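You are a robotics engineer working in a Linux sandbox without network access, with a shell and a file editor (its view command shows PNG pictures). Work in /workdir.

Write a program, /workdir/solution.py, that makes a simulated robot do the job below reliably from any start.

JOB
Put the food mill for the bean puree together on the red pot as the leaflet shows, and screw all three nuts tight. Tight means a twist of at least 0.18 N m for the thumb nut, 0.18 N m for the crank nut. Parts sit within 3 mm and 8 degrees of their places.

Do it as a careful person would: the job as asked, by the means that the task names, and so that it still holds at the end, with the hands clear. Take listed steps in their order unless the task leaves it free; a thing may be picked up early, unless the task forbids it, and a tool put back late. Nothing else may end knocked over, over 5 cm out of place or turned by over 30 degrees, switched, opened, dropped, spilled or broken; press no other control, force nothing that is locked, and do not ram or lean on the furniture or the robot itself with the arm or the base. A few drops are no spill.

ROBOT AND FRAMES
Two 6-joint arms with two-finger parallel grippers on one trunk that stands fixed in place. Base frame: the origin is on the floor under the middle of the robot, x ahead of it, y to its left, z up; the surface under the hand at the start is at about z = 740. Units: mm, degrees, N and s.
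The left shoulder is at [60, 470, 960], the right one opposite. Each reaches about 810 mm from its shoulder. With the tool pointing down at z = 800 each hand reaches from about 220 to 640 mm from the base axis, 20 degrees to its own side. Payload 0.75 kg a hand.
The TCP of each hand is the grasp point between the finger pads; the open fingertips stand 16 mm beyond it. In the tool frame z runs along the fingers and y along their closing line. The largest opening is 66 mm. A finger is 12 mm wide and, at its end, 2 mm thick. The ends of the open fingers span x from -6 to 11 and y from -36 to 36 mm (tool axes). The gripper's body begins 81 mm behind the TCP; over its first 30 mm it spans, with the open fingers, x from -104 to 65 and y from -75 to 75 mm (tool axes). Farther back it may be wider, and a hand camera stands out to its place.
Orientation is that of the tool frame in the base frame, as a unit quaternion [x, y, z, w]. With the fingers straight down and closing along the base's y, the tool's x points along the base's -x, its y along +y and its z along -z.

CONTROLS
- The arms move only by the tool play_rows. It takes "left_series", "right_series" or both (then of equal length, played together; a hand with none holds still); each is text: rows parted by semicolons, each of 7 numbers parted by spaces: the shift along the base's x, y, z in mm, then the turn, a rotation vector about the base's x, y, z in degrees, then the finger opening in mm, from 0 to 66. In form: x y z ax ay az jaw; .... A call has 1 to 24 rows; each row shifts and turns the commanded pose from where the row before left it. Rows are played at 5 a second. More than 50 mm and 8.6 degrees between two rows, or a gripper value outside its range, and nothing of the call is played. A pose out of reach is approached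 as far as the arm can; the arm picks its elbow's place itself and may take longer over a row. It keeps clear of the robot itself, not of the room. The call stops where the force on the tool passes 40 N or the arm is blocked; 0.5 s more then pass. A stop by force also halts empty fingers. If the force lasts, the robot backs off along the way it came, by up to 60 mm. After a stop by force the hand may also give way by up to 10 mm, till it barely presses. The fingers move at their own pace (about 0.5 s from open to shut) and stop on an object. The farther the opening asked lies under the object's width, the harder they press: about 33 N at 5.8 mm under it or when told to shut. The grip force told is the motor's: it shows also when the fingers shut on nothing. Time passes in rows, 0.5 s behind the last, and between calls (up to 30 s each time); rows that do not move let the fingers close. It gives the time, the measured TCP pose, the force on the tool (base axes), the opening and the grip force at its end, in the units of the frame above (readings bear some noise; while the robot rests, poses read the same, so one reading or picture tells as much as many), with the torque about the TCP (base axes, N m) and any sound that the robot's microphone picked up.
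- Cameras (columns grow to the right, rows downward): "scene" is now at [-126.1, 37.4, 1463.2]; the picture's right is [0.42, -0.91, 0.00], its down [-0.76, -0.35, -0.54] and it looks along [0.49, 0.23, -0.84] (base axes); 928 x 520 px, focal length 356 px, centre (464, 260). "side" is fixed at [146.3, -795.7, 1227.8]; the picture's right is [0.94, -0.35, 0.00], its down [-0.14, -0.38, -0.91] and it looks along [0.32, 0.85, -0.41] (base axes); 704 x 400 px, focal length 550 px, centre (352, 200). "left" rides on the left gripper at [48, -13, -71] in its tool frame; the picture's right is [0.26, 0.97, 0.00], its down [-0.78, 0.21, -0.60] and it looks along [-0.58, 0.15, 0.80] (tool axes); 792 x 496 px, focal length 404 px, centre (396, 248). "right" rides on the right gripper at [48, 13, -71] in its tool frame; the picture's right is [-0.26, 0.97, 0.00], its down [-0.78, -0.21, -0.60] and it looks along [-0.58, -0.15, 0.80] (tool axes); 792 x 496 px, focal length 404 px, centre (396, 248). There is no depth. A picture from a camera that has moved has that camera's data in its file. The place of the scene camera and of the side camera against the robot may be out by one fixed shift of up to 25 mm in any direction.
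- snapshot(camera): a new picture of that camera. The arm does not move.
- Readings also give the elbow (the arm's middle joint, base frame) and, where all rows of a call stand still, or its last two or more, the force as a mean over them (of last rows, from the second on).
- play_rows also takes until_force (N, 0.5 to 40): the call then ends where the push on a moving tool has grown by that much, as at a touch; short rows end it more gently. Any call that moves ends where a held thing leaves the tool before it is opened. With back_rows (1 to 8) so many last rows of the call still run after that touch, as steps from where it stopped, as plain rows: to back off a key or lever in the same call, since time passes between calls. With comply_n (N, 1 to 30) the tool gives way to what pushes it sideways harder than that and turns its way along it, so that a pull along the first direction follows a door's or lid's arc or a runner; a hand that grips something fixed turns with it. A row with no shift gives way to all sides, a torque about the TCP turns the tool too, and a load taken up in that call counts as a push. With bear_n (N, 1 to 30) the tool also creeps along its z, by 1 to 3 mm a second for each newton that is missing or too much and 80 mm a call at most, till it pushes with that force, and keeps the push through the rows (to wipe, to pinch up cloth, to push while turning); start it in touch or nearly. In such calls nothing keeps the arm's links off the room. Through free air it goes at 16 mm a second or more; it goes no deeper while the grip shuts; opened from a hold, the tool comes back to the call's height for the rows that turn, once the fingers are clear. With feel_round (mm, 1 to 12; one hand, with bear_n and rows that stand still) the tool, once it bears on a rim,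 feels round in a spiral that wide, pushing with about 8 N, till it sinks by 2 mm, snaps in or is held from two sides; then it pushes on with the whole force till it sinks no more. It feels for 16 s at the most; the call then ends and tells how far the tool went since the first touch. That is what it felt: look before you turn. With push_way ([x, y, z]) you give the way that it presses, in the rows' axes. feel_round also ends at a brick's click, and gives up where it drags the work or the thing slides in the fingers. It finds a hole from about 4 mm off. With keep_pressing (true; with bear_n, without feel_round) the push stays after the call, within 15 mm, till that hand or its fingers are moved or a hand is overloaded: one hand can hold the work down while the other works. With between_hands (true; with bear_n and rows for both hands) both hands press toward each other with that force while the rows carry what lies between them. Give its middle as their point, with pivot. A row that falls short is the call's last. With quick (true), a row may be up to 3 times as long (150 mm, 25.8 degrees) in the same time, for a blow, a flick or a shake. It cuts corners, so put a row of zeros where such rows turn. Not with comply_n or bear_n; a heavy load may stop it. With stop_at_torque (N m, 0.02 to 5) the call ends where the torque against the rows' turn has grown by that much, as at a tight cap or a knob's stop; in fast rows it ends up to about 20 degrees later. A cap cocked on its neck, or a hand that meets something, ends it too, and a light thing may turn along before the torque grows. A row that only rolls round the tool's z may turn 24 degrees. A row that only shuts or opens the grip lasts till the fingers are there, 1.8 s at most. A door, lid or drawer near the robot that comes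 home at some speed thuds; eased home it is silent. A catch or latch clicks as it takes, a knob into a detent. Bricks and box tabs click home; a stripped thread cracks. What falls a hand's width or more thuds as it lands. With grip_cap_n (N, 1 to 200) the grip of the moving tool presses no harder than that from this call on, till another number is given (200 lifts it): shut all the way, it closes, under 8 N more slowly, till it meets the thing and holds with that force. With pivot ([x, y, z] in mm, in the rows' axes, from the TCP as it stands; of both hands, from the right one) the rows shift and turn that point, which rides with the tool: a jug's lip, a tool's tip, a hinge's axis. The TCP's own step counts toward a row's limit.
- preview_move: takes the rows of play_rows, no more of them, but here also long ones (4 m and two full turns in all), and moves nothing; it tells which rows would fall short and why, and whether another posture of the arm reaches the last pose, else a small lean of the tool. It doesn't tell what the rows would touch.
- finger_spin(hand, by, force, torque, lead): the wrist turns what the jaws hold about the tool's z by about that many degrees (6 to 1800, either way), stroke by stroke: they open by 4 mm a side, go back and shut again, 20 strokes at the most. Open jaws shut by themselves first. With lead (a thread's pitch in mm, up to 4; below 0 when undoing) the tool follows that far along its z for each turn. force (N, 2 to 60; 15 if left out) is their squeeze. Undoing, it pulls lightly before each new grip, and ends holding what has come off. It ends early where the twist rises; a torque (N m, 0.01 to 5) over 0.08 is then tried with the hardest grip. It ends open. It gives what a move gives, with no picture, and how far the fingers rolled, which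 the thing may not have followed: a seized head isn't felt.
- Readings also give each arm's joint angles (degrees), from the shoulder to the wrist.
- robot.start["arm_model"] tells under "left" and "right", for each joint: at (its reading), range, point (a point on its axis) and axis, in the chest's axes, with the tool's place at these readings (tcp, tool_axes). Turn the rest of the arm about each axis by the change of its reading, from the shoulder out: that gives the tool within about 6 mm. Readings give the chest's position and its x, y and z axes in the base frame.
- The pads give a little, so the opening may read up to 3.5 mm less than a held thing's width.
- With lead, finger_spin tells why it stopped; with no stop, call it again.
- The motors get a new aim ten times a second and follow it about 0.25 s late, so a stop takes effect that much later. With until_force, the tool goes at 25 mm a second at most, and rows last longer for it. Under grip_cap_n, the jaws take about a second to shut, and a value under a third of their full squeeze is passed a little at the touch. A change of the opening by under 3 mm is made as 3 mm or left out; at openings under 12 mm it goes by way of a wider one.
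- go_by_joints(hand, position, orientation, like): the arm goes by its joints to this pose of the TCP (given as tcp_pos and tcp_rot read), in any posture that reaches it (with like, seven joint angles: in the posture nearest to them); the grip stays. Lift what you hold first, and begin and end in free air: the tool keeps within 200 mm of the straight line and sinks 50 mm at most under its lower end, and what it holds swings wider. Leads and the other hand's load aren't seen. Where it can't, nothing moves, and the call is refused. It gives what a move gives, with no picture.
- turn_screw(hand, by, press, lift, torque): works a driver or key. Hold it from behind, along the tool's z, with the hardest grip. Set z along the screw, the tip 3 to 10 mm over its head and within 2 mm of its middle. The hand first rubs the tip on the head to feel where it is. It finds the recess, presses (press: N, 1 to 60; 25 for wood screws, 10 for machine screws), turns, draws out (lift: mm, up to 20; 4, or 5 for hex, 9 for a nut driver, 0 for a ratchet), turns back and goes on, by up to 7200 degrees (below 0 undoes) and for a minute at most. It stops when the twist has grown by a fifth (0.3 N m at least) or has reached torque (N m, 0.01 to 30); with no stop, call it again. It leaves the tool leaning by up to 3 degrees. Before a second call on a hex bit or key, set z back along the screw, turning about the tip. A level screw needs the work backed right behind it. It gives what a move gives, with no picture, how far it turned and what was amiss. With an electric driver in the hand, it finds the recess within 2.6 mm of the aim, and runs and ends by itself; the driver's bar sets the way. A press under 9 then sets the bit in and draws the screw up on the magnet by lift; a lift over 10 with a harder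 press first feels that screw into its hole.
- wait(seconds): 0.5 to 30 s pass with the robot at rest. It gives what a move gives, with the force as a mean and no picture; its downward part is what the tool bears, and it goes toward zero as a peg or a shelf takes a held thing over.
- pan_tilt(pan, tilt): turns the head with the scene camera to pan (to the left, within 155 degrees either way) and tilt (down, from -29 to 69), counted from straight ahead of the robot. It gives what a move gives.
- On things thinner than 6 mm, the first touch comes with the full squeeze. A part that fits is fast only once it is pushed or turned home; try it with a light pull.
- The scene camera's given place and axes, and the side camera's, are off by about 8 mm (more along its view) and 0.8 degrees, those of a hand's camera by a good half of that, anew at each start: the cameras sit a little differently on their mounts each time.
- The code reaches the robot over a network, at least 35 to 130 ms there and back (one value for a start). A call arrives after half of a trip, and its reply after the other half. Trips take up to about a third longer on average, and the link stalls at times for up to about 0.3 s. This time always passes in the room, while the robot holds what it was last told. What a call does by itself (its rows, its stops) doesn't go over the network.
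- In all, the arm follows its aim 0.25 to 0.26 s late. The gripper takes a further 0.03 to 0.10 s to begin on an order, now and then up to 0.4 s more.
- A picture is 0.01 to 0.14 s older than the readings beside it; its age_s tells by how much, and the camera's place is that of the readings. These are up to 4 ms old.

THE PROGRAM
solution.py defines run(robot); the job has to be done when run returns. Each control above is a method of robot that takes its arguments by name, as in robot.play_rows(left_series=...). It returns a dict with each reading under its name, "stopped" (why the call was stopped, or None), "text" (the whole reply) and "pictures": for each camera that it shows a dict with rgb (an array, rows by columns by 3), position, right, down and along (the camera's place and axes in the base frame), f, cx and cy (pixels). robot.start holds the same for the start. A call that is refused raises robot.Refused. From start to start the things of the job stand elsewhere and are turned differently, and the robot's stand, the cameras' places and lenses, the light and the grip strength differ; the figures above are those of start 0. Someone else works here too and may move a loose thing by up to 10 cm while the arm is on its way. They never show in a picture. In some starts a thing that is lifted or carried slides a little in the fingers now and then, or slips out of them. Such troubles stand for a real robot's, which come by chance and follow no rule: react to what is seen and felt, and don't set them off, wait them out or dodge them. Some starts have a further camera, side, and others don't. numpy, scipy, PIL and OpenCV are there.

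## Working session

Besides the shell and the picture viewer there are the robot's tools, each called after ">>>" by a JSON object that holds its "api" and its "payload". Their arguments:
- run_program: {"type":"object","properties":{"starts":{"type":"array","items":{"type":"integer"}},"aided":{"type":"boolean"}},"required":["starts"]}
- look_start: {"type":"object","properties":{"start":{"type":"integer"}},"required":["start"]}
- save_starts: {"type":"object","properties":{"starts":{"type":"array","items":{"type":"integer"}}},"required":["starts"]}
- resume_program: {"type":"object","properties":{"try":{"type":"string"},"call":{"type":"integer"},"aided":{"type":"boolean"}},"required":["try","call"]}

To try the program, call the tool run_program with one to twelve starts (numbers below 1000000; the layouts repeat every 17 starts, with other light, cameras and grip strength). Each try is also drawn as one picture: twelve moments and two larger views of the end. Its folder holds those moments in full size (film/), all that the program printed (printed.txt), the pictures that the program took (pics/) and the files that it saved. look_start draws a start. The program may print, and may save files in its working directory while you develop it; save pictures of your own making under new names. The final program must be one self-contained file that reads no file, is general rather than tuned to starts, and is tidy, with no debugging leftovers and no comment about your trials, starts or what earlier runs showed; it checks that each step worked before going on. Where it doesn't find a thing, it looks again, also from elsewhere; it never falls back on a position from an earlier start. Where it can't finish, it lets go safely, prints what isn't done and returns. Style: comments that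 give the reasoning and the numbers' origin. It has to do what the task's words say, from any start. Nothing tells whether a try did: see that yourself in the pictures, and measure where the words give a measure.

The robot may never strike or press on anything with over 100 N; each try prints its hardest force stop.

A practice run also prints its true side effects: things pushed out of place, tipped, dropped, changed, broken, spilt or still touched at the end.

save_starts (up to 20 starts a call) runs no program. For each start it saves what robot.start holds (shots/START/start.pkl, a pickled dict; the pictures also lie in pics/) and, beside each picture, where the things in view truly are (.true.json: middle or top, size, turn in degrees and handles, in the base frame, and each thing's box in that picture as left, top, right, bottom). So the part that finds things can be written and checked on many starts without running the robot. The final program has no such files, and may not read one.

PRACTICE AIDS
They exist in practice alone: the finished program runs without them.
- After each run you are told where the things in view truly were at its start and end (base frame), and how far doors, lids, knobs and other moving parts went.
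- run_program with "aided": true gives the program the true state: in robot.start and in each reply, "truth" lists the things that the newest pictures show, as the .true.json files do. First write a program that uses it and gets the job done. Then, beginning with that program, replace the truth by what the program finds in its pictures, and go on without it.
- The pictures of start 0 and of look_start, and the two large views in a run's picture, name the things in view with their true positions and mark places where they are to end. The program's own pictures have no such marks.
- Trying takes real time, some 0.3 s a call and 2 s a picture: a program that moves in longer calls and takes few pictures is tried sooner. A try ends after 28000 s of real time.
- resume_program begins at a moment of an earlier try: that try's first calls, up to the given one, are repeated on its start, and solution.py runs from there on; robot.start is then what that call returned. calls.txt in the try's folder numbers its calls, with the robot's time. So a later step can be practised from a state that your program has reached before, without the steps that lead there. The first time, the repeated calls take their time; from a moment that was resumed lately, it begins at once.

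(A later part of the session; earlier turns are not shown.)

```bash
cd /workdir; cat src/c_parts.py src/d_vision.py
```

```text
# ----------------------------------------------------------------------------------------
# The parts. All sizes were measured by fitting these models to pictures from many sides.
# ----------------------------------------------------------------------------------------

class Part:
    """`bodies` are upright rings (x, y, inner radius, outer radius, top) that enclose it.
    `period` is the turn after which it looks the same, 0 if it is round."""

    def __init__(self, name, shape, bodies, period=0, grips=()):
        self.name, self.shape, self.period, self.grips = name, shape, period, grips
        self.bodies = np.array(bodies, float)
        self.height = self.bodies[:, 4].max()


class Grip:
    """The fingertips reach down to `place` on the part and find it `width` thick. They close
    along the part's y axis if `square`, and otherwise at any angle."""

    def __init__(self, place, width, square=False, on_axis=False, for_fitting=True):
        self.place, self.width, self.square = np.array(place, float), width, square
        self.pad, self.for_fitting = PAD * (not on_axis, 1, 1), for_fitting
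        self.opening = width + (16 if square and width > 20 else 24)


def pot_shape():
    shape = Shape(7.).turned([(0, 0), (84, 0), (95, 11), (94.8, 84), (92.3, 85), (90, 85),
                              (89, 5), (0, 5)], rings=(4,), walls=(2,)).ring(94, 84.2, rounded=.8)
    shape.spacing = 4.
    for y in (1, -1):
        shape.line((-16, y * 118, 70.3), (16, y * 118, 70.3), rounded=5)
        for x in (1, -1):
            shape.line((x * 27.3, y * 97, 69), (x * 24.3, y * 112, 70.3), rounded=5)
    return shape


def bowl_shape():
    shape = Shape(7.).turned([(51.8, 2.8), (61.2, 2.8), (85.4, 60.9), (93.7, 60.9), (93.7, 77.5),
                              (96, 77.5), (96, 58.3), (87.3, 58.3), (64, 0)],
                             rings=(0, 1, 2, 4, 5, 6), walls=(5, 7))
    shape.spacing = 4.
    for x in (1, -1):
        shape.block(*sorted((x * 98, x * 147)), 11.2, 64.7, 76.2)
        for z in (75.5, 65.4):
            shape.line((x * 146.1, -10, z), (x * 146.1, 10, z), rounded=1.7)
            for y in (10.5, -10.5):
                shape.line((x * 100, y, z), (x * 145, y, z), rounded=1.7)
        shape.turned([(3.1, 77.2), (3.1, 99.3), (2.4, 100), (0, 100)], rings=(2,), walls=(0,),
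                     x=x * STUD)
    return shape


def sieve_shape():
    return Shape(4.).turned([(59.5, 0), (59.5, 3.2), (5.9, 3.2), (5.9, 18), (4.7, 19), (0, 19)],
                            rings=(1, 4), walls=(2,))


def paddle_shape():
    """A blade that winds up by 22 mm, a hub, a round shaft, a square and a thread."""
    shape, share = Shape(4.), np.linspace(0, 1, 70)
    blade = np.array([heading(1 + 333 * s) for s in share])
    rise = np.outer(1 + 21.9 * share, UP)
    shape.curve(56.2 * blade + rise)
    for end in (0, -1):
        shape.line(18 * blade[end] + rise[end], 54 * blade[end] + rise[end])
    shape.spacing = 3.
    shape.turned([(14.5, 2), (14.5, 20), (14.5, 27.9), (13.3, 29.1), (6.3, 29.1), (6.3, 81.9),
                  (4.5, 81.9), (4.5, 90), (3.1, 90), (3.1, 103.4), (2.3, 104.1), (0, 104.1)],
                 rings=(5, 10), walls=(1, 4, 8)).ring(13.3, 27.9, rounded=1.2)
    for x, y in ((4.5, 4.5), (4.5, -4.5), (-4.5, 4.5), (-4.5, -4.5)):
        shape.line((x, y, 83), (x, y, 89))
    return shape.frame(-4.5, 4.5, 4.5, 90)


def bush_shape():
    return Shape(2.5).turned([(12.15, 0), (12.15, 41), (6.95, 41), (6.95, 0)], rings=(0, 1, 2),
                             walls=(0,))


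def bar_shape():
    shape = Shape(5.).frame(-127.1, 127.1, 13.2, 10).block(-127, 127, 13.2, 0, 10)
    return shape.ring(7, 10).ring(3.65, 10, STUD).ring(3.65, 10, -STUD)


def crank_shape():
    shape = Shape(3.).frame(-14.1, 80.1, 12.1, 8.6).block(-14.1, 80.1, 12.1, 0, 8.6)
    shape.turned([(7.3, 8.6), (11.7, 16), (13.1, 38), (8, 46), (0, 46)], rings=(3,),
                 walls=(0, 1), x=KNOB).ring(6.2, 38, KNOB, rounded=6.9)
    shape.spacing = 2.
    return shape.frame(-4.85, 4.85, 4.85, 8.6)


def nut_shape(radius, height):
    return Shape(2.).turned([(0, 0), (radius - .7, 0), (radius, 1), (radius, height - 1.7),
                             (radius - 1.7, height), (0, height)], rings=(1,), walls=(2,)).ring(
        radius - 2.4, height - 1.7, rounded=1.7)


def finger_shape(opening):
    """The sharp edges of both fingers near their tips, in the tool's frame."""
    shape = Shape(2.)
    for side in (1, -1):
        front, back, inner, outer, shoulder = (
            np.array([x, side * (y + opening / 2), z]) for x, y, z in (
                (7.8, 0, 16.2), (-1.8, 0, 16.2), (-17.2, 4.3, -26.6), (7.8, 2.5, 16.2),
                (13.5, 14.3, -11.3)))
        shape.curve(np.linspace(front, back, 8)[1:-1])
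        shape.curve(np.linspace(back, inner, 20)[1:]).curve(np.linspace(outer, shoulder, 16)[1:])
    return shape


STUD, KNOB, FINGERTIP = 113.1, 66.8, 16.2
PAD = np.array([1.5, 0, 9])                     # the middle of what the pads hold, tool frame

POT = Part('pot', pot_shape(), [(0, 0, 88, 95, 85), (0, 0, 0, 89, 5)] + [
    (x, y, 0, 18, 76) for x in (-16, 16) for y in (-107, 107)], 180)
BOWL = Part('mill bowl', bowl_shape(), [(0, 0, 93, 96, 78), (0, 0, 84, 96, 61), (0, 0, 72, 96, 45)]
            + [(s * x, 0, 0, 15, 78) for x in (108, 122, 136) for s in (1, -1)]
            + [(s * STUD, 0, 0, 5, 100) for s in (1, -1)], 180,
            [Grip((0, y, 64), 2.4, square=True) for y in (94.8, -94.8)])
SIEVE = Part('sieve disc', sieve_shape(), [(0, 0, 0, 60, 3), (0, 0, 0, 6, 19)], 0,
             [Grip((0, 0, 5.5), 12)])
PADDLE = Part('paddle', paddle_shape(), [(0, 0, 0, 57, 24), (0, 0, 0, 15, 29), (0, 0, 0, 7, 104)],
              360, [Grip((0, 0, 50), 12.5)])
BUSH = Part('spacer bush', bush_shape(), [(0, 0, 0, 12, 41)], 0, [Grip((0, 0, 19), 24)])
BAR = Part('bridge bar', bar_shape(), [(x, 0, 0, 16, 10) for x in np.linspace(-116, 116, 13)], 180,
           [Grip((0, 0, 2), 26, square=True)])
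CRANK = Part('crank', crank_shape(), [(x, 0, 0, 15, 9) for x in (-3, 15, 33, 51, 69)]
             + [(KNOB, 0, 0, 13.5, 46)], 360,
             [Grip((28, 0, 2), 24, square=True), Grip((KNOB, 0, 20), 26, for_fitting=False)])
# The wrist will spin the nuts, so they are gripped right on its axis.
THUMB_NUT = Part('thumb nut', nut_shape(13.3, 18.7), [(0, 0, 0, 13.5, 19)], 0,
                 [Grip((0, 0, 3.5), 26, on_axis=True)])
CRANK_NUT = Part('crank nut', nut_shape(14.3, 21.9), [(0, 0, 0, 14.5, 22)], 0,
                 [Grip((0, 0, 4.5), 28, on_axis=True)])

# Heights of the undersides above the table once the mill is together: the bowl's step lies on
# the pot's rim, and each further part on the one before.
BOWL_SEAT = 85 - 58.3
SEAT = {BOWL: BOWL_SEAT, SIEVE: BOWL_SEAT + 2.8, PADDLE: BOWL_SEAT + 6, BUSH: BOWL_SEAT + 35.1,
        BAR: BOWL_SEAT + 77.3, THUMB_NUT: BOWL_SEAT + 87.3, CRANK: BOWL_SEAT + 87.9,
        CRANK_NUT: BOWL_SEAT + 96.5}


# ----------------------------------------------------------------------------------------
# Pictures, and fitting a model's edges to them.
# ----------------------------------------------------------------------------------------

class View:
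    """One picture with what was read when it was taken."""

    def __init__(self, camera, picture, joints=None, opening=None):
        self.camera, self.joints, self.opening = camera, joints, opening
        self.rgb = np.asarray(picture['rgb'])
        self.f = float(picture['f'])
        self.centre = np.array([picture['cx'], picture['cy']], float) - 0.5
        self.given = np.eye(4)
        u, _, vt = np.linalg.svd(np.array([picture['right'], picture['down'], picture['along']]).T)
        self.given[:3, :3], self.given[:3, 3] = u @ vt, picture['position']
        self.blocked = np.zeros(self.rgb.shape[:2], np.uint8)
        # On a log scale an edge is about as strong in shadow as in sunlight.
        soft = cv2.GaussianBlur(self.rgb.astype(np.float32), (0, 0), 0.9)
        level = np.log(soft + 0.35 * soft.mean() + 10)
        self.slopes = [cv2.Scharr(level, -1, 1, 0) / 32, cv2.Scharr(level, -1, 0, 1) / 32]
        self.soft = soft

    def forget_pixels(self):
        self.rgb = self.soft = self.slopes = self.blocked = None

    def project(self, points):
        return points[..., :2] / np.maximum(points[..., 2:], 1.) * self.f + self.centre

    def block(self, points, margin):
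        """Mark the convex hull of these points (camera frame) as covered."""
        hull = cv2.convexHull(np.clip(self.project(points), -2e4, 2e4).astype(np.int32))
        cv2.fillConvexPoly(self.blocked, hull, 1)
        cv2.polylines(self.blocked, [hull], True, 1, 2 * margin + 1)

    def is_open(self, pixels):
        """Which of the pixels lie in the picture and aren't covered."""
        height, width = self.blocked.shape
        u, v = np.rint(pixels[..., 0]).astype(int), np.rint(pixels[..., 1]).astype(int)
        inside = (u >= 2) & (v >= 2) & (u < width - 2) & (v < height - 2)
        return inside & (self.blocked[v * inside, u * inside] == 0)

    def edge_strength(self, pixels, normals):
        """The colour slope across the lines with these normals; 0 for edges that run otherwise."""
        grid = pixels.astype(np.float32)
        dx, dy = (cv2.remap(s, grid, None, cv2.INTER_LINEAR) for s in self.slopes)
        nx, ny = normals[:, 0, None, None], normals[:, 1, None, None]
        across, along = ((dx * nx + dy * ny) ** 2).sum(2), ((dy * nx - dx * ny) ** 2).sum(2)
        return np.sqrt(across) * (across / (across + along + 1e-9)) ** 3


class Outline:
    """The edge points of a shape at pose T (camera frame) that the picture can show."""

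    def __init__(self, view, shape, T, others=()):
        eye = inv(T)[:3, 3]
        points, tangents = shape.edges(eye)
        seen = carried(T, points)
        keep = (seen[:, 2] > 25) & ~shape.hides(points, eye)
        self.possible = int(keep.sum())
        for other, T_other in others:
            back = inv(T_other)
            keep &= ~other.hides(carried(back, seen), back[:3, 3])
        pixels = view.project(seen)
        run = view.project(seen + 0.01 * tangents @ T[:3, :3].T) - pixels
        length = np.linalg.norm(run, axis=1)
        # An edge that points at the camera shrinks to a dot and tells nothing.
        keep &= view.is_open(pixels) & (length > 0.002 * view.f / np.maximum(seen[:, 2], 1))
        self.keep = keep
        self.points, self.pixels, seen = points[keep], pixels[keep], seen[keep]
        self.normals = run[keep, ::-1] * (1, -1) / length[keep, None]
        # How far each point moves along its normal for a change of T.
        push = np.c_[self.normals, -(self.normals * seen[:, :2]).sum(1) / seen[:, 2]]
        push = (push * view.f / seen[:, 2:]) @ T[:3, :3]
        self.gain = np.c_[push, np.cross(self.points, push) * RAD]

    def __len__(self):
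        return len(self.points)

    def profiles(self, view, reach, step):
        """Edge strength along each normal, from -reach to reach pixels."""
        offsets = np.arange(-reach, reach + step / 2, step)
        pixels = self.pixels[:, None] + offsets[:, None] * self.normals[:, None]
        return offsets, view.edge_strength(pixels, self.normals) * view.is_open(pixels)


FAINT_EDGE = 0.03       # log-colour slope per pixel: above the wood's grain and the sensor's


def nearest_edges(view, outline, reach):
    """For each outline point: the offset of the best edge close by, and a weight from 0 to 1."""
    offsets, strength = outline.profiles(view, reach + 0.5, 0.5)
    left, mid, right = strength[:, :-2], strength[:, 1:-1], strength[:, 2:]
    worth = (mid >= left) * (mid > right) * mid ** 2 / (mid ** 2 + FAINT_EDGE ** 2)
    best = np.argmax(worth * np.sqrt(mid) * np.exp(-2 * (offsets[1:-1] / reach) ** 2), axis=1)
    a, b, c, weight = (x[np.arange(len(best)), best] for x in (left, mid, right, worth))
    fraction = np.clip((a - c) / np.minimum(2 * (a - 2 * b + c), -1e-9), -0.5, 0.5)
    return offsets[1:-1][best] + 0.5 * fraction, weight


def best_change(view, outline, mean, spread):
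    """The change of pose that lays the outline on most edges, by annealed sampling from the
    prior (mean, spread). It looks at all points at once, so single wrong edges don't catch it."""
    rng = np.random.default_rng(0)
    gain = outline.gain @ spread
    wobble = np.linalg.norm(gain, axis=1)
    reach = int(np.clip(3 * wobble.max() + 3, 4, 40))
    _, strength = outline.profiles(view, reach, 0.5)
    peaks = strength >= cv2.dilate(strength, np.ones((1, 5), np.uint8))
    worth = (peaks * strength ** 2 / (strength ** 2 + FAINT_EDGE ** 2)).astype(np.float32)
    base, rows = outline.gain @ mean + reach, np.arange(len(outline))
    draws = rng.standard_normal((1200, 6))
    width = max(float(np.median(wobble)) / 2.5, 1.)
    while True:
        lobe = np.exp(-0.5 * (np.arange(-int(6 * width), int(6 * width) + 1) / (2 * width)) ** 2)
        padded = np.pad(worth, ((0, 0), (len(lobe) // 2,) * 2))
        reward = np.max([w * padded[:, i:i + worth.shape[1]] for i, w in enumerate(lobe)], axis=0)
        for _ in range(2):
            where = np.clip(np.rint(2 * (base + draws @ gain.T)), 0, 4 * reach).astype(int)
            # The prior only breaks ties: three sigma cost what 4 % of the outline bring.
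            score = reward[rows, where].mean(1) - 0.004 * (draws ** 2).sum(1)
            elite = draws[np.argsort(-score)[:60]]
            step = (elite[rng.integers(60, size=1140)] - elite[rng.integers(60, size=1140)])
            draws = np.vstack([elite, elite[rng.integers(60, size=1140)]
                               + step * rng.uniform(0.1, 0.8, (1140, 1))])
        if width <= 0.7:
            return mean + spread @ elite[0]
        width = max(width / 1.6, 0.7)


class Fit:
    """A shape fitted to a picture. Near the pose T (camera frame), the edges ask for
    root @ change = wish, each row with unit variance. `support` is the share of the
    outline that lies on an edge, `shown` the share that the picture can show at all."""

    def __init__(self, view, shape, guess, covariance, others=()):
        self.view, self.T, self.support, self.shown = view, guess, 0., 0.
        spread = np.linalg.cholesky(covariance + 1e-8 * np.eye(6))
        firmness = np.linalg.inv(spread @ spread.T)
        outline = Outline(view, shape, guess, others)
        if len(outline) < 12:
            return
        self.T = nudged(guess, best_change(view, outline, np.zeros(6), spread))
        for reach in (4., 3., 2.5, 2.):
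            outline = Outline(view, shape, self.T, others)
            if len(outline) < 12:
                return
            offset, weight = nearest_edges(view, outline, reach)
            back, change = change_between(self.T, guess), np.zeros(6)
            # Neighbouring points share the model's errors: they count as 40 at 0.6 px each.
            scale = min(1., 40 / len(outline)) / 0.6 ** 2
            for _ in range(5):
                miss = offset - outline.gain @ change
                trust = scale * weight / (1 + (miss / (0.35 * reach)) ** 2) ** 2
                normal = outline.gain.T @ (trust[:, None] * outline.gain)
                pull = outline.gain.T @ (trust * offset)
                change = np.linalg.solve(normal + firmness, pull + firmness @ back)
            self.T = nudged(self.T, change)
        self.root = np.linalg.cholesky(normal + 1e-7 * np.eye(6)).T
        self.wish = np.linalg.solve(self.root.T, pull - normal @ change)
        self.support = float(np.mean(weight * np.exp(-0.5 * (miss / 1.2) ** 2)))
        self.shown = len(outline) / outline.possible
```

```bash
cd /workdir; cat src/e_world.py src/f_arm.py
```

```text
# ----------------------------------------------------------------------------------------
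# Where things are and how the robot is really built: one least-squares problem over all fits.
# ----------------------------------------------------------------------------------------

class Chain:
    """The joints of one arm: waist, shoulder, elbow, forearm roll, wrist pitch, wrist roll.
    With all at zero the arm points straight up. Lengths come from the robot's arm_model."""

    def __init__(self, start, hand):
        model = start['arm_model'][hand]
        used = [i for i, (low, high) in enumerate(model['range']) if high > low]
        points = np.array(model['point'], float)[used]
        self.limits = np.array(model['range'], float)[used]
        self.shoulder = points[1] + np.rint(start['chest position'])
        self.sense = float(np.sign(model['axis'][0][2]))       # the left arm is a mirror image
        self.upper, self.fore = norm(points[2] - points[1]), norm(points[4] - points[2])
        self.hand = norm(model['tcp'] - points[4])
        # The elbow stands to the front of the upper arm's line by this angle.
        self.crook = np.arccos((points[2] - points[1])[2] / self.upper) / RAD
        forward = heading(self.sense * model['at'][0]) @ (points[2] - points[1])
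        self.crook = np.sign(forward) * self.crook - model['at'][1]

    def frames(self, q):
        """The pose of each joint's link, and last that of the tool."""
        s, T, out = self.sense, pose(self.shoulder), []
        elbow = self.upper * np.array([np.sin(self.crook * RAD), 0, np.cos(self.crook * RAD)])
        for place, turn in (((0, 0, 0), (0, 0, s * q[0])), ((0, 0, 0), (0, q[1], 0)),
                            (elbow, (0, q[2], 0)), ((0, 0, self.fore), (0, 0, s * q[3])),
                            ((0, 0, 0), (0, q[4], 0)), ((0, 0, self.hand), (0, 0, s * q[5]))):
            T = T @ pose(place, turn)
            out.append(T)
        return out

    def tool(self, q):
        return self.frames(q)[-1]

    def axes(self, q):
        """Direction of each joint's axis, and a point on it."""
        F = self.frames(q)
        return (np.array([f[:3, 1] if i in (1, 2, 4) else self.sense * f[:3, 2]
                          for i, f in enumerate(F)]), np.array([f[:3, 3] for f in F]))

    def stretch(self, T):
        """Distance from the shoulder to the wrist when the tool is at T."""
        return norm(T[:3, 3] - self.hand * T[:3, 2] - self.shoulder)

    def joints(self, T):
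        """The joint angles (elbow up, wrist bent down) for tool pose T, or for the nearest."""
        wrist = T[:3, 3] - self.hand * T[:3, 2] - self.shoulder
        a, b, waist = self.upper, self.fore, bearing(wrist)
        bend = np.arccos(np.clip((wrist @ wrist - a * a - b * b) / (2 * a * b), -1, 1))
        rise = np.arctan2(norm(wrist[:2]), wrist[2]) - np.arctan2(b * np.sin(bend),
                                                                  a + b * np.cos(bend))
        M = (inv(upright((0, 0, 0), waist) @ pose(turn=(0, (rise + bend) / RAD, 0))) @ T)
        return np.array([self.sense * waist, rise / RAD - self.crook, bend / RAD + self.crook,
                         self.sense * bearing(M[:2, 2]), np.arccos(np.clip(M[2, 2], -1, 1)) / RAD,
                         self.sense * bearing((-M[2, 0], M[2, 1]))])

    def levers(self, q):
        """How far elbow, wrist and TCP stand out beyond the joint before them, in metres."""
        F = self.frames(q)
        return np.diff([F[0][:3, 0] @ F[i][:3, 3] for i in (1, 2, 4, 5)]) / 1000

    def weight(self, q):
        """Gravity's torque on shoulder, elbow and wrist pitch, each about 1 at full stretch."""
        upper, fore, hand = self.levers(q)
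        return np.array([0, 1.8 * upper + 1.3 * fore + 0.4 * hand, 2.8 * fore + 0.8 * hand, 0,
                         5 * hand, 0])


class Thing:
    """A part for as long as it stays put: on the table, on other parts or in a hand."""

    def __init__(self, part, T, sigma, hand=None, rise=None):
        """T is in the base frame, and `sigma` tells how sure it is along the part's own axes;
        `rise` is the height above the table, if known. In a `hand`, both go by the tool's
        axes, and the part pivots between the pads."""
        self.part, self.T, self.hand, self.rise = part, T, hand, rise
        self.prior, spread = T, np.diag(np.array(sigma, float))
        if hand:
            R, lever = T[:3, :3].T, T[:3, 3] - PAD
            spread = np.block([[R, R @ np.cross(np.eye(3), lever).T * RAD], [0 * R, R]]) @ spread
        self.firmness, self.index = np.linalg.inv(spread @ spread.T), None

    @property
    def place(self):
        return self.T[:3, 3].copy()


class World:
    """The unknowns are the table's height, each camera's place on its mount, each arm's joint
    zeros, sag and stand, and the pose of every Thing."""

    MOUNT, ZERO, SAG, STAND = slice(0, 6), slice(6, 12), slice(12, 18), slice(18, 24)
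    # Priors, from the errors that the robot's description gives for cameras and readings.
    ARM_SIGMA = ([4, 4, 4, .5, .5, .5] + [1, 1, 1, 2, 2, 2.5] + [1e-3, .2, .2, 1e-3, .2, 1e-3]
                 + [2, 2, 1, .15, .15, 1e-3])
    HEAD_SIGMA = [15, 15, 15, .8, .8, .8] + [1e-3] * 18
    JITTER = np.array([.15, .15, .15, .04, .04, .04])          # of one picture's camera pose

    def __init__(self, start):
        self.chains = {hand: Chain(start, hand) for hand in ('left', 'right')}
        self.mounts = {}
        for hand in self.chains:
            tool = from_quaternion(start[hand + '_tcp_pos'], start[hand + '_tcp_rot'])
            self.mounts[hand] = inv(tool) @ View(hand, start['pictures'][hand]).given
        self.first = {'left': 1, 'right': 25, 'scene': 49}
        self.sigma = np.array([4.] + 2 * self.ARM_SIGMA + self.HEAD_SIGMA)
        self.values = np.zeros(len(self.sigma))
        self.covariance = np.diag(self.sigma ** 2)
        self.things, self.fits = [], []

    @property
    def table(self):
        return 740. + self.values[0]

    def errors(self, camera):
        return self.values[self.first[camera]:self.first[camera] + 24]

    def true_joints(self, hand, q):
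        errors = self.errors(hand)
        return q + errors[self.ZERO] + errors[self.SAG] * self.chains[hand].weight(q)

    def stand(self, hand):
        base = pose(self.chains[hand].shoulder)
        return nudged(base, self.errors(hand)[self.STAND]) @ inv(base)

    def tool(self, hand, q):
        """Where the tool truly is when the joints read q."""
        return self.stand(hand) @ self.chains[hand].tool(self.true_joints(hand, q))

    def joints_for(self, hand, T):
        """What the joints read when the tool truly is at T."""
        true = self.chains[hand].joints(inv(self.stand(hand)) @ T)
        return 2 * true - self.true_joints(hand, true)

    def mount(self, hand):
        return nudged(self.mounts[hand], self.errors(hand)[self.MOUNT])

    def eye(self, view):
        """Where the camera truly was."""
        if view.joints is None:
            return nudged(view.given, self.errors('scene')[self.MOUNT])
        return self.tool(view.camera, view.joints) @ self.mount(view.camera)

    def seen_from(self, view, thing):
        """The thing's pose in the camera's frame."""
        return inv(self.mount(view.camera) if thing.hand else self.eye(view)) @ thing.T

    def add(self, thing):
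        thing.index = len(self.covariance)
        self.covariance = np.pad(self.covariance, (0, 6))
        self.covariance[-6:, -6:] = np.linalg.inv(thing.firmness)
        if thing.rise is not None:
            thing.T = shifted(thing.T, UP * (self.table + thing.rise - thing.T[2, 3]))
            z = thing.index + 2
            self.covariance[z, :z] = self.covariance[:z, z] = self.covariance[0, :z]
            self.covariance[z, z] += self.covariance[0, 0]
        self.things.append(thing)
        return thing

    def sensitivity(self, view, thing):
        """The thing's pose in the camera's frame; how it changes with the unknowns that bear
        on it; their indices; and how it changes with the camera's own jitter."""
        T = self.seen_from(view, thing)
        back = inv(T)

        def about(axes, points):                # the camera turns: the thing goes the other way
            return np.c_[np.cross(axes, points) * RAD, -axes].T

        def frame_moves(F):
            slide = np.r_[-F[:3, :3], np.zeros((3, 3))]
            return np.c_[slide, about(F[:3, :3].T, F[:3, 3])]

        J = np.zeros((6, 24))
        J[:, self.MOUNT] = frame_moves(back)
        if view.joints is not None and not thing.hand:
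            chain = self.chains[view.camera]
            axes, points = chain.axes(self.true_joints(view.camera, view.joints))
            local = inv(thing.T) @ self.stand(view.camera)
            J[:, self.ZERO] = about(axes @ local[:3, :3].T, carried(local, points))
            J[:, self.SAG] = J[:, self.ZERO] * chain.weight(view.joints)
            J[:, self.STAND] = frame_moves(local @ pose(chain.shoulder))
        first = self.first[view.camera]
        index = np.r_[first:first + 24, thing.index:thing.index + 6]
        jitter = J[:, self.MOUNT] * self.JITTER * (0.5 if thing.hand else 1)
        return T, np.c_[J, np.eye(6)], index, jitter

    def expect(self, view, thing):
        """The pose in which the picture should show the thing, and its covariance."""
        T, J, index, jitter = self.sensitivity(view, thing)
        return T, J @ self.covariance[np.ix_(index, index)] @ J.T + jitter @ jitter.T

    def misfit(self, thing, fit):
        T, J, index, jitter = self.sensitivity(fit.view, thing)
        noise = fit.root @ jitter
        white = np.linalg.inv(np.linalg.cholesky(np.eye(6) + noise @ noise.T))
        return (white @ (fit.wish - fit.root @ change_between(fit.T, T)),
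                white @ fit.root @ J, index)

    def learn(self, fits):
        """Take in these (thing, fit) pairs by Gauss-Newton steps. A fit that goes on
        disagreeing with the others counts less and less."""
        known = len(self.fits)
        self.fits += fits
        for round_ in range(2):
            count = len(self.covariance)
            H, g = np.zeros((count, count)), np.zeros(count)
            own = np.arange(len(self.values))
            H[own, own], g[own] = self.sigma ** -2, -self.values / self.sigma ** 2
            for thing in self.things:
                own = np.arange(thing.index, thing.index + 6)
                firm = thing.firmness.copy()
                if thing.rise is not None:
                    pair, tie, firm[2, 2] = [0, own[2]], np.array([1, -1]) * firm[2, 2], 0
                    H[np.ix_(pair, pair)] += np.array([tie, -tie])
                    g[pair] += tie * (thing.T[2, 3] - self.table - thing.rise)
                H[np.ix_(own, own)] += firm
                g[own] += firm @ change_between(thing.T, thing.prior)
            for k, (thing, fit) in enumerate(self.fits):
                miss, J, index = self.misfit(thing, fit)
                fresh = round_ == 0 and k >= known
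                weight = 1. if fresh else 1 / (1 + miss @ miss / 25)
                H[np.ix_(index, index)] += weight * J.T @ J
                g[index] += weight * J.T @ miss
            self.covariance = np.linalg.inv(H)
            step = self.covariance @ g
            self.values += step[:len(self.values)]
            for thing in self.things:
                thing.T = nudged(thing.T, step[thing.index:thing.index + 6])


# ----------------------------------------------------------------------------------------
# Moving an arm whose joints are soft and have friction.
# ----------------------------------------------------------------------------------------

class Trouble(Exception):
    """A step didn't work; the text says what was seen or felt."""


class Arm:
    """A joint rests anywhere within a dead band round its aim, and that band sags with the
    load. So each aim leads the wanted angle by the sag and by half the band, and the rest is
    corrected from the readings. Only changes of the aim are sent, never the aim itself."""

    # Degrees, from the difference between commanded and read angles.
    SAG = np.array([0, -1.55, -.75, 0, 0, 0])
    BAND, BAND_PER_LOAD = np.array([.2, .05, .45, .12, .12, .25]), np.array([0, .93, 0, 0, 0, 0])
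    # Turning a big joint back by less than this is less exact than making up for it elsewhere.
    LEAST_RETURN = np.array([.25, .25, .5, .04, .04, .1])
    # What errors cost: 1 mm sideways as much as 2.5 mm of height, 2 degrees of lean, 0.5 of yaw.
    COST = np.array([1, 1, .4, .5, .5, 2])
    OPEN = 66.

    def __init__(self, robot, world, hand):
        self.robot, self.world, self.hand, self.chain = robot, world, hand, world.chains[hand]
        self.jaw, self.band_scale = self.OPEN, np.ones(6)
        self.take_over(robot.start)

    def read(self, reply):
        self.q = self.chain.joints(from_quaternion(reply[self.hand + '_tcp_pos'],
                                                   reply[self.hand + '_tcp_rot']))
        self.width = reply[self.hand + '_gripper_width']
        return reply

    def take_over(self, reply):
        """After a call in which the robot chose the aim, assume it is the read pose."""
        self.read(reply)
        self.way = np.zeros(6)
        self.aim = self.q + self.lead(self.q, self.way)
        return reply

    @property
    def tool(self):
        return self.world.tool(self.hand, self.q)

    def band(self, q):
        return (self.BAND + self.BAND_PER_LOAD * np.abs(self.chain.weight(q))) * self.band_scale

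    def lead(self, q, way):
        return self.SAG * self.chain.weight(q) + way * self.band(q)

    def play(self, steps, **options):
        rows = ['%.3f %.3f %.3f %.4f %.4f %.4f %.1f' % (*step, self.jaw) for step in steps]
        for first in range(0, len(rows), 24):
            series = {self.hand + '_series': ';'.join(rows[first:first + 24])}
            reply = self.read(self.robot.play_rows(**series, **options))
            if reply['stopped']:
                self.take_over(reply)
                raise Trouble('the %s arm was stopped: %s' % (self.hand, reply['stopped']))
        return reply

    def follow(self, path, rest, touching=False):
        """Run through the joint angles in `path`, a row each, then stand for `rest` rows.
        Unless the tool may be touching something, the lag is then taken to be the dead band."""
        start, former, way = self.q, self.way, self.way.copy()
        moved, before, aims = np.zeros(6, bool), self.q, [self.aim]
        for q in path:
            moving = np.abs(q - before) > 1e-4
            way[moving], moved = np.sign(q - before)[moving], moved | moving
            if before is start:                 # take up the slack before anything moves
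                aims.append(np.where(moving, start + self.lead(start, way), self.aim))
            aims.append(np.where(moved, q + self.lead(q, way), self.aim))
            before = q
        steps, poses = [], [self.chain.tool(aim) for aim in aims]
        for A, B in zip(poses, poses[1:]):
            step = np.r_[(B - A)[:3, 3], rotvec((B @ inv(A))[:3, :3])]
            count = int(np.ceil(max(norm(step[:3]) / 48, norm(step[3:]) / 8.4, 1e-6)))
            steps += [step / count] * count
        self.aim, self.way = aims[-1], way
        self.play(steps + [np.zeros(6)] * rest)
        if touching:
            return
        # A small move that turns a joint back shows how wide its band really is.
        turned = (way * former < 0) & (np.abs(path[-1] - start) < 2.5)
        short = way * (path[-1] - self.q) / (2 * self.band(self.q))
        self.band_scale = np.clip(self.band_scale * (1 + 0.5 * short * turned), 0.4, 2.5)
        self.aim = np.where(moved, self.q + self.lead(self.q, way), self.aim)

    def swing(self, T, speed=40., rest=3):
        """A long move: round the waist, so that it neither cuts through the arm's own stand
        nor rolls the wrist past its stop. `speed` is the most mm in a row."""
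        start, goal, free = self.q, self.world.joints_for(self.hand, T), np.r_[0, 1, 1, 1, 1, 0]
        A, B = self.chain.tool(start * free), self.chain.tool(goal * free)
        turn = np.abs(goal - start)
        length = norm((B - A)[:3, 3]) + turn[0] * RAD * norm((A + B)[:2, 3] / 2
                                                              - self.chain.shoulder[:2])
        angle = norm(change_between(A, B)[3:]) + abs(goal[5] - start[5] - goal[0] + start[0])
        count = int(np.ceil(max(length / speed, angle / min(8., speed / 4)))) + 2
        # The first and last two rows are shorter, so that a held part isn't jerked.
        pace = np.minimum(np.minimum(np.arange(count), np.arange(count)[::-1]) + 1, 3)
        self.follow([np.where(free, self.chain.joints(blend(A, B, share)),
                              start + share * (goal - start))
                     for share in np.cumsum(pace) / pace.sum()], rest)

    def toward(self, T, point):
        """Joint angles that bring `point` (tool frame) to its place under T and spare the
        joints tiny returns."""
        goal = self.world.joints_for(self.hand, T)
        step = goal - self.q
        axes, points = self.chain.axes(goal)
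        tip = carried(self.chain.tool(goal), point)
        J = self.COST[:, None] * np.c_[np.cross(axes, tip - points) * RAD, axes].T
        hold, wanted = np.zeros(6, bool), J @ step
        for _ in range(3):
            hold |= np.abs(step) < np.where(step * self.way > 0, 0.03, self.LEAST_RETURN)
            A = J * ~hold
            start = (goal - self.q) * ~hold
            step = start + np.linalg.solve(A.T @ A + 0.05 * np.eye(6), A.T @ (wanted - A @ start))
        return self.q + step

    def glide(self, T, point=(0, 0, 0), speed=6., rest=3, touching=False):
        """A short, straight move."""
        goal = self.toward(T, point)
        A, B = self.chain.tool(self.q), self.chain.tool(goal)
        change = change_between(A, B)
        count = int(np.ceil(max(norm(change[:3]), 3 * norm(change[3:]), 1e-6) / speed))
        still = np.abs(goal - self.q) < 1e-6
        path = [np.where(still, self.q, self.chain.joints(blend(A, B, (i + 1) / count)))
                for i in range(count)]
        self.follow(path, rest, touching)

    def error(self, T, point=(0, 0, 0)):
        """How far `point` (base axes) and the tool's turn are from their places under T."""
        tool = self.tool
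        return np.r_[carried(tool, point) - carried(T, point), rotvec((tool @ inv(T))[:3, :3])]

    def settle(self, T, point=(0, 0, 0), within=0.3, tries=6):
        """Correct until `point` is within so many mm sideways; height and lean count less."""
        for _ in range(tries):
            error = self.error(T, point)
            if (norm(error[:2]) < within and abs(error[2]) < 1 + 5 * within
                    and norm(error[3:5]) < 0.6 + within and abs(error[5]) < 0.05 + within):
                return True
            self.glide(T, point, speed=3.)
        return False

    def grip(self, opening, force=200):
        """Set the fingers and tell the opening that they reach."""
        self.jaw = float(np.clip(opening, 0, self.OPEN))
        self.play([np.zeros(6)] * (4 if force > 100 else 7), grip_cap_n=force)
        return self.width

    def look(self):
        picture = self.robot.snapshot(camera=self.hand)['pictures'][self.hand]
        return View(self.hand, picture, self.q, self.width)
```

```bash
cd /workdir; cat src/h_plan.py src/i_hands.py
```

```text
# ----------------------------------------------------------------------------------------
# Choosing grasps and places: what is in reach, and what keeps the hand clear.
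# ----------------------------------------------------------------------------------------

DOWN = pose(turn=(0, 180, 0))
REACH = 588.            # shoulder to wrist; the arm is straight at 606, and soft just before
PLATFORM = (186., 836.)  # front edge and top of the plate that the arms stand on


@functools.lru_cache(maxsize=None)
def hand_points(opening):
    """Points on the outside of the gripper, in the tool's frame."""
    points = []
    for depth in np.arange(0, 97, 6.):          # the fingers widen from the tips to their slides
        back, front = max(-1.8 - .36 * depth, -25), 7.8 + .21 * depth if depth < 45 else 32
        points += [(x, side * (opening / 2 + y), FINGERTIP - depth)
                   for x in np.linspace(back, front, 2 + int(depth / 18)) for side in (1, -1)
                   for y in (0, min(2.5 + .43 * depth, 31))]
    points += [(x, y, -81) for x in np.linspace(-104, 65, 13) for y in np.linspace(-75, 75, 11)]
    points += [(x, y, -58) for x in (40, 53, 66) for y in (-28, -14, 0, 14, 28)]       # camera
    points += [(*(60 * heading(a))[:2], z) for a in range(0, 360, 45) for z in (-140, -210)]
    return np.array(points)


def bodies_at(part, T):
    """The part's rings (x, y, inner radius, outer radius, top) in the base frame."""
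    rings = part.bodies.copy()
    tops = carried(T, rings[:, [0, 1, 4]])
    rings[:, :2], rings[:, 4] = tops[:, :2], tops[:, 2]
    return rings


class Room:
    """What a hand must keep clear of. Hands come from above, so everything counts as solid
    from its top down."""

    def __init__(self, world, things):
        self.world, self.table = world, world.table
        stands = [(*chain.shoulder[:2], 0, 75, 1000) for chain in world.chains.values()]
        self.rings = np.vstack([stands] + [bodies_at(t.part, t.T) for t in things])

    def gaps(self, T, opening):
        """The hand's distance from each ring and from the platform."""
        points, rings = carried(T, hand_points(round(opening))), self.rings
        rings = rings[np.linalg.norm(rings[:, :2] - T[:2, 3], axis=1) < rings[:, 3] + 260]
        radius = np.hypot(points[:, :1] - rings[:, 0], points[:, 1:2] - rings[:, 1])
        aside = np.maximum(np.maximum(rings[:, 2] - radius, radius - rings[:, 3]), 0)
        above = np.maximum(points[:, 2:] - rings[:, 4], 0)
        platform = np.hypot(*np.maximum(points[:, ::2] - PLATFORM, 0).T).min()
        return np.r_[np.hypot(aside, above).min(0), platform]

    def gap_round(self, part, T):
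        """How far the part, standing at T, is from the others in plan view."""
        own, rings = bodies_at(part, T), self.rings
        apart = np.hypot(own[:, :1] - rings[:, 0], own[:, 1:2] - rings[:, 1])
        return min((apart - own[:, 3:4] - rings[:, 3]).min(),
                   (own[:, 0] - own[:, 3]).min() - PLATFORM[0])

    def reaches(self, hand, T, spare=0.):
        chain = self.world.chains[hand]
        q = self.world.joints_for(hand, T)
        return (chain.stretch(T) < REACH - spare and q[4] > 10 and abs(q[3]) < 85
                and np.all((q > chain.limits[:, 0] + 8) & (q < chain.limits[:, 1] - 8)))

    def cost(self, hand, T, opening, least_gap=5.):
        """How awkward the tool pose is; infinite if it is out of reach or too tight."""
        chain = self.world.chains[hand]
        if chain.stretch(T) >= REACH or not self.reaches(hand, T):
            return np.inf
        gaps = self.gaps(T, opening)
        if gaps.min() < least_gap:
            return np.inf
        return (float(np.sum(np.maximum(24 - gaps, 0) ** 2)) / 20 + abs(chain.joints(T)[5]) / 40
                + max(chain.stretch(T) - 540, 0) / 10)


class Grasp:
    """A tool pose `G` in a part's frame: turned by `yaw`, tilted about the closing line so as
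    to reach farther, and leaning across it so as to keep clear of something."""

    def __init__(self, grip, yaw, tilt=0., lean=0.):
        self.grip, self.yaw, self.tilt, self.lean = grip, yaw, tilt, lean
        R = upright((0, 0, 0), yaw) @ pose(turn=(0, -tilt, 0)) @ pose(turn=(lean, 0, 0)) @ DOWN
        corners = [(x, y * (grip.opening / 2 + 2.5), FINGERTIP)
                   for x in (-1.8, 7.8) for y in (1, -1)]
        lowest = carried(R, corners)[:, 2].min()
        self.G = shifted(R, grip.place - np.r_[carried(R, grip.pad)[:2], lowest])
        self.cost = abs(tilt) / 3 + abs(lean)

    @property
    def held(self):
        """The part's pose in the tool's frame: the flat pads square it up when they close."""
        return inv(Grasp(self.grip, self.yaw, self.tilt).G)


@functools.lru_cache(maxsize=None)
def grasps(part, for_fitting):
    """Parts are fitted with the tool upright; they are only carried over with a tilt."""
    found = []
    for grip in part.grips:
        if grip.for_fitting or not for_fitting:
            tilts = (0,) if for_fitting else (0, 10, 20, 28, 35, -10, -20, -28)
            found += [Grasp(grip, yaw, tilt, lean) for tilt in tilts
                      for yaw in range(0, 360, 180 if grip.square else 15)
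                      for lean in ((0, 8, -8) if part in (BAR, CRANK) and grip.square else (0,))]
    return found


def turns(part):
    """The turns about its axis after which the part is the same as before."""
    return range(0, 360, part.period or 15)


def best_turn(room, part, seat, held, opening):
    """The cost and the pose of the part for the handiest way to lay it on its seat."""
    choices = [seat @ upright((0, 0, 0), turn) for turn in turns(part)]
    costs = [room.cost('left', T @ inv(held), opening, least_gap=0) for T in choices]
    return min(costs), choices[int(np.argmin(costs))]


def fitting_grasp(room, part, T, seat):
    """The left hand's best grasp of the part at T for laying it on its seat, or None."""
    best, least = None, np.inf
    for grasp in grasps(part, True):
        cost = grasp.cost + room.cost('left', T @ grasp.G, grasp.grip.opening)
        if cost < least and part.period and seat is not None:
            cost += best_turn(room, part, seat, grasp.held, grasp.grip.opening)[0]
        if cost < least:
            best, least = grasp, cost
    return best


def carrying_grasps(room, hand, part, T):
    """The hand's possible grasps of the part at T: the best for each grip and tilt."""
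    best = {}
    for grasp in grasps(part, False):
        key = (id(grasp.grip), grasp.tilt)
        cost = grasp.cost + room.cost(hand, T @ grasp.G, grasp.grip.opening)
        if cost < best.get(key, (np.inf,))[0]:
            best[key] = (cost, grasp)
    return sorted(best.values(), key=lambda choice: choice[0])


def plan_carry(room, hand, part, T, spots, suits):
    """A grasp at T and a pose on one of the (ranked) spots that `suits`, or None."""
    choices, best, least = carrying_grasps(room, hand, part, T), None, np.inf
    shoulder = room.world.chains[hand].shoulder
    for spot_cost, spot in spots:
        # The part turns with the arm's waist, and the wrist can add to that.
        swing = bearing(spot - shoulder) - bearing(T[:3, 3] - shoulder)
        for grasp_cost, grasp in choices:
            for turn in (0, 25, -25, 50, -50, 90, -90):
                if spot_cost + grasp_cost >= least:
                    break
                there = upright(spot, yaw_of(T) + swing + turn) @ pose(-grasp.grip.place * (1, 1, 0))
                if room.gap_round(part, there) < 10:
                    continue
                cost = spot_cost + grasp_cost + room.cost(hand, there @ grasp.G, grasp.grip.opening)
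                if cost < least and suits(there):
                    best, least = (grasp, there), cost
                    break
    return best


# ----------------------------------------------------------------------------------------
# Looking at things, picking them up and setting them down.
# ----------------------------------------------------------------------------------------

# How well a pose is known before a picture is taken: mm along x, y, z, then degrees.
SEEN_FROM_AFAR = (12, 12, .2, .1, .1, 8)
JUST_SET_DOWN = (2.5, 2.5, .2, .1, .1, 4)
JUST_GRIPPED = (1.2, .3, .8, .7, 2, 1)
SLID_IN_GRIP = (4, .6, 4, 2, 7, 4)
GOOD_FIT = 0.42         # share of an outline on edges; a true fit has 0.5 to 0.9


class Workbench:
    def __init__(self, robot):
        self.robot, self.world = robot, World(robot.start)
        self.left, self.right = (Arm(robot, self.world, hand) for hand in ('left', 'right'))
        self.standing = []                      # the Things on the table and in the mill
        self.held = {'left': None, 'right': None}
        self.fingers = {hand: self.world.add(Thing(None, np.eye(4), [.1] * 6, hand))
                        for hand in self.held}

    def room(self, without=None):
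        return Room(self.world, [thing for thing in self.standing if thing is not without])

    def stand(self, part, T, sigma, rise=0., instead_of=None):
        """Note that the part stands at T from now on."""
        thing = self.world.add(Thing(part, upright(T[:3, 3], yaw_of(T)), sigma, rise=rise))
        self.standing = [other for other in self.standing if other is not instead_of] + [thing]
        return thing

    # --- pictures ---

    def look(self, arm):
        """A hand camera's picture, with the fingers and their slides marked as covering it."""
        view = arm.look()
        if not any(fit.view.camera == arm.hand for _, fit in self.world.fits) or arm.width > 60:
            T, covariance = self.world.expect(view, self.fingers[arm.hand])
            fit = Fit(view, finger_shape(arm.width), T, covariance)
            if fit.support > GOOD_FIT:
                self.world.learn([(self.fingers[arm.hand], fit)])
        to_camera = inv(self.world.mount(arm.hand))
        for corners in ([(7.8, 0, 16.2), (-1.8, 0, 16.2), (7.8, 2.5, 16.2), (-24, 6, -45),
                         (-24, 29, -45), (20.5, 29, -45), (20.5, 4, -45)],
                        [(18, 3, -28), (18, 24, -26), (31, 4, -46), (31, 32, -46), (-24, 6, -45),
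                         (-24, 32, -45)]):
            for side in (1, -1):
                points = (np.array(corners) + (0, arm.width / 2, 0)) * (1, side, 1)
                view.block(carried(to_camera, points), 3)
        return view

    def covering(self, view, thing):
        """The other things that may hide some of this one, as the camera sees them."""
        if thing.hand:
            return []
        others = [other for other in self.standing
                  if other is not thing and norm(other.place - thing.place) < 300]
        others += [self.held[view.camera]] if self.held.get(view.camera) else []
        return [(other.part.shape, self.world.seen_from(view, other)) for other in others]

    def fit(self, view, thing):
        T, covariance = self.world.expect(view, thing)
        return Fit(view, thing.part.shape, T, covariance, self.covering(view, thing))

    def measure(self, view, thing, least_shown=0.25):
        """Whether the picture shows the thing about where it is thought to be; learn from it."""
        fit = self.fit(view, thing)
        good = fit.support > GOOD_FIT and fit.shown > least_shown
        trace(self, view, thing, fit, good)
        if good:
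            self.world.learn([(thing, fit)])
        return good

    def measure_others(self, view, without):
        """Whatever else is in plain view helps to calibrate the arm."""
        for thing in self.standing:
            T = self.world.seen_from(view, thing)
            if (thing not in without and 80 < T[2, 3] and norm(T[:3, 3]) < 420
                    and view.is_open(view.project(T[:3, 3]))):
                self.measure(view, thing, least_shown=0.6)

    # --- moves ---

    def lowest(self, arm, T):
        """Height of the lowest point of the hand and of what it holds, with the tool at T."""
        points, held = hand_points(round(arm.jaw)), self.held[arm.hand]
        if held:
            rings = held.part.bodies
            points = np.vstack([points] + [carried(held.T, rings[:, :3] * (1, 1, 0) + np.outer(
                rings[:, 3], heading(a))) for a in range(0, 360, 90)])
        return carried(T, points)[:, 2].min()

    def within_reach(self, arm, T, reach=REACH + 6):
        """T, drawn in toward the shoulder as far as it has to be."""
        wrist = T[:3, 3] - arm.chain.hand * T[:3, 2] - arm.chain.shoulder
        farthest = np.sqrt(max(reach ** 2 - wrist[2] ** 2, 0))
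        return shifted(T, -heading(bearing(wrist)) * max(norm(wrist[:2]) - farthest, 0))

    def overhead(self, arm, T):
        """T, raised till hand and load pass over everything."""
        top = max([PLATFORM[1]] + [thing.place[2] + thing.part.height for thing in self.standing])
        return self.within_reach(arm, shifted(T, UP * max(top + 22 - self.lowest(arm, T), 0)))

    def rise(self, arm, rest=0):
        """Straight up, out of whatever stands round the hand."""
        start, end = arm.tool, self.overhead(arm, arm.tool)
        height = end[2, 3] - start[2, 3]
        if height > 8:
            steps = np.unique(np.minimum(np.cumsum([3, 7, 14] + [24] * 12), height))
            arm.follow([self.world.joints_for(arm.hand, self.within_reach(
                arm, shifted(start, UP * step))) for step in steps], rest)

    def travel(self, arm, T, speed=40.):
        """Up, over and down to T."""
        if norm((T - arm.tool)[:2, 3]) > 25 or norm(change_between(arm.tool, T)[3:]) > 20:
            self.rise(arm)
            over = self.overhead(arm, T)
            if over[2, 3] < T[2, 3] + 5:
                return arm.swing(T, speed)
            arm.swing(over, speed, rest=1)
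        arm.glide(T, speed=20.)

    def park(self, arm):
        """Out of the other arm's way and out of the head camera's view of the table."""
        side = np.sign(arm.chain.shoulder[1])
        place = arm.chain.shoulder + 250 * heading(side * 35) + 30 * UP
        if norm(arm.tool[:3, 3] - place) > 30:
            self.travel(arm, upright(place, side * 35) @ DOWN)

    def viewpoint(self, arm, tool, place, distance):
        """The tool, turned as in `tool`, where its camera sees `place` clear of the fingers."""
        direction = np.array([-0.43, 0, 0.9])
        spot = self.world.mount(arm.hand)[:3, 3] * (1, 0, 1) + distance * direction
        return self.within_reach(arm, shifted(tool, place - carried(tool, spot)))

    # --- picking up and setting down ---

    def inspect(self, arm, thing, tool):
        """Look at the thing from above with the tool turned as in `tool`, and tell its Thing:
        a new one if it has been moved."""
        middle = carried(thing.T, np.r_[thing.part.bodies[:, :2].mean(0), thing.part.height / 2])
        distance = 310 if thing.part in (POT, BOWL, BAR) else 240
        self.travel(arm, self.overhead(arm, self.viewpoint(arm, tool, middle, distance)))
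        view = self.look(arm)
        if not self.measure(view, thing):
            thing = self.find_again(arm, view, thing)
        self.measure_others(view, [thing])
        return thing

    def pick(self, arm, thing, grasp):
        """Take the thing up. Tells False, with the hand empty, if it isn't where it was."""
        grip = grasp.grip
        self.travel(arm, self.within_reach(arm, shifted(thing.T @ grasp.G, UP * 45)))
        if not self.measure(self.look(arm), thing):
            return False
        arm.jaw = grip.opening
        arm.glide(shifted(thing.T @ grasp.G, UP * 22), PAD, speed=10.)
        arm.settle(shifted(thing.T @ grasp.G, UP * 22), PAD, within=2., tries=2)
        arm.glide(shifted(thing.T @ grasp.G, UP * 5), PAD)
        if not self.measure(self.look(arm), thing, least_shown=0.1):
            return False
        arm.glide(thing.T @ grasp.G, PAD, speed=2.5, touching=True)
        arm.settle(thing.T @ grasp.G, PAD, within=1., tries=3)
        offset = change_between(thing.T @ grasp.G, arm.tool)[:3] * (1, 0, 1)
        width = arm.grip(0)
        note('gripped', thing.part.name, width, offset)
        if not -4.5 < width - grip.width < 3.5 or width < 0.4:
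            arm.grip(grip.opening)
            return False
        self.standing.remove(thing)
        self.held[arm.hand] = self.world.add(Thing(thing.part, shifted(grasp.held, -offset),
                                                   JUST_GRIPPED, arm.hand))
        return True

    def check_grip(self, arm, view):
        """Measure how the part lies in the fingers now."""
        former = self.held[arm.hand]
        for sigma in (JUST_GRIPPED, SLID_IN_GRIP):
            held = self.world.add(Thing(former.part, former.T, sigma, arm.hand))
            if self.measure(view, held, least_shown=0.1):
                self.held[arm.hand] = held
                note('  in hand', change_between(inv(former.T), inv(held.T)))
                return held
        raise Trouble('the %s is not seen in the fingers' % former.part.name)

    def lower(self, arm, T, press=3.5):
        """Bring the held part down to T and a little on; tell how far above T it stays."""
        held = self.held[arm.hand].T
        arm.glide(shifted(T, -UP * press) @ inv(held), held[:3, 3], speed=2., touching=True)
        return (arm.tool @ held - T)[2, 3]

    def let_go(self, arm, sigma, rise=0.):
        held = self.held[arm.hand]
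        T = arm.tool @ held.T
        arm.grip(arm.width + 18)
        self.held[arm.hand] = None
        thing = self.stand(held.part, T, sigma, rise)
        self.rise(arm)
        arm.jaw = arm.OPEN
        return thing

    def set_down(self, arm, there):
        """Put the held part on the table."""
        self.travel(arm, shifted(there, UP * 20) @ inv(self.held[arm.hand].T), speed=30.)
        held = self.check_grip(arm, self.look(arm))
        arm.glide(shifted(there, UP * 6) @ inv(held.T), held.T[:3, 3])
        note('set down', self.lower(arm, there))
        return self.let_go(arm, JUST_SET_DOWN)
```

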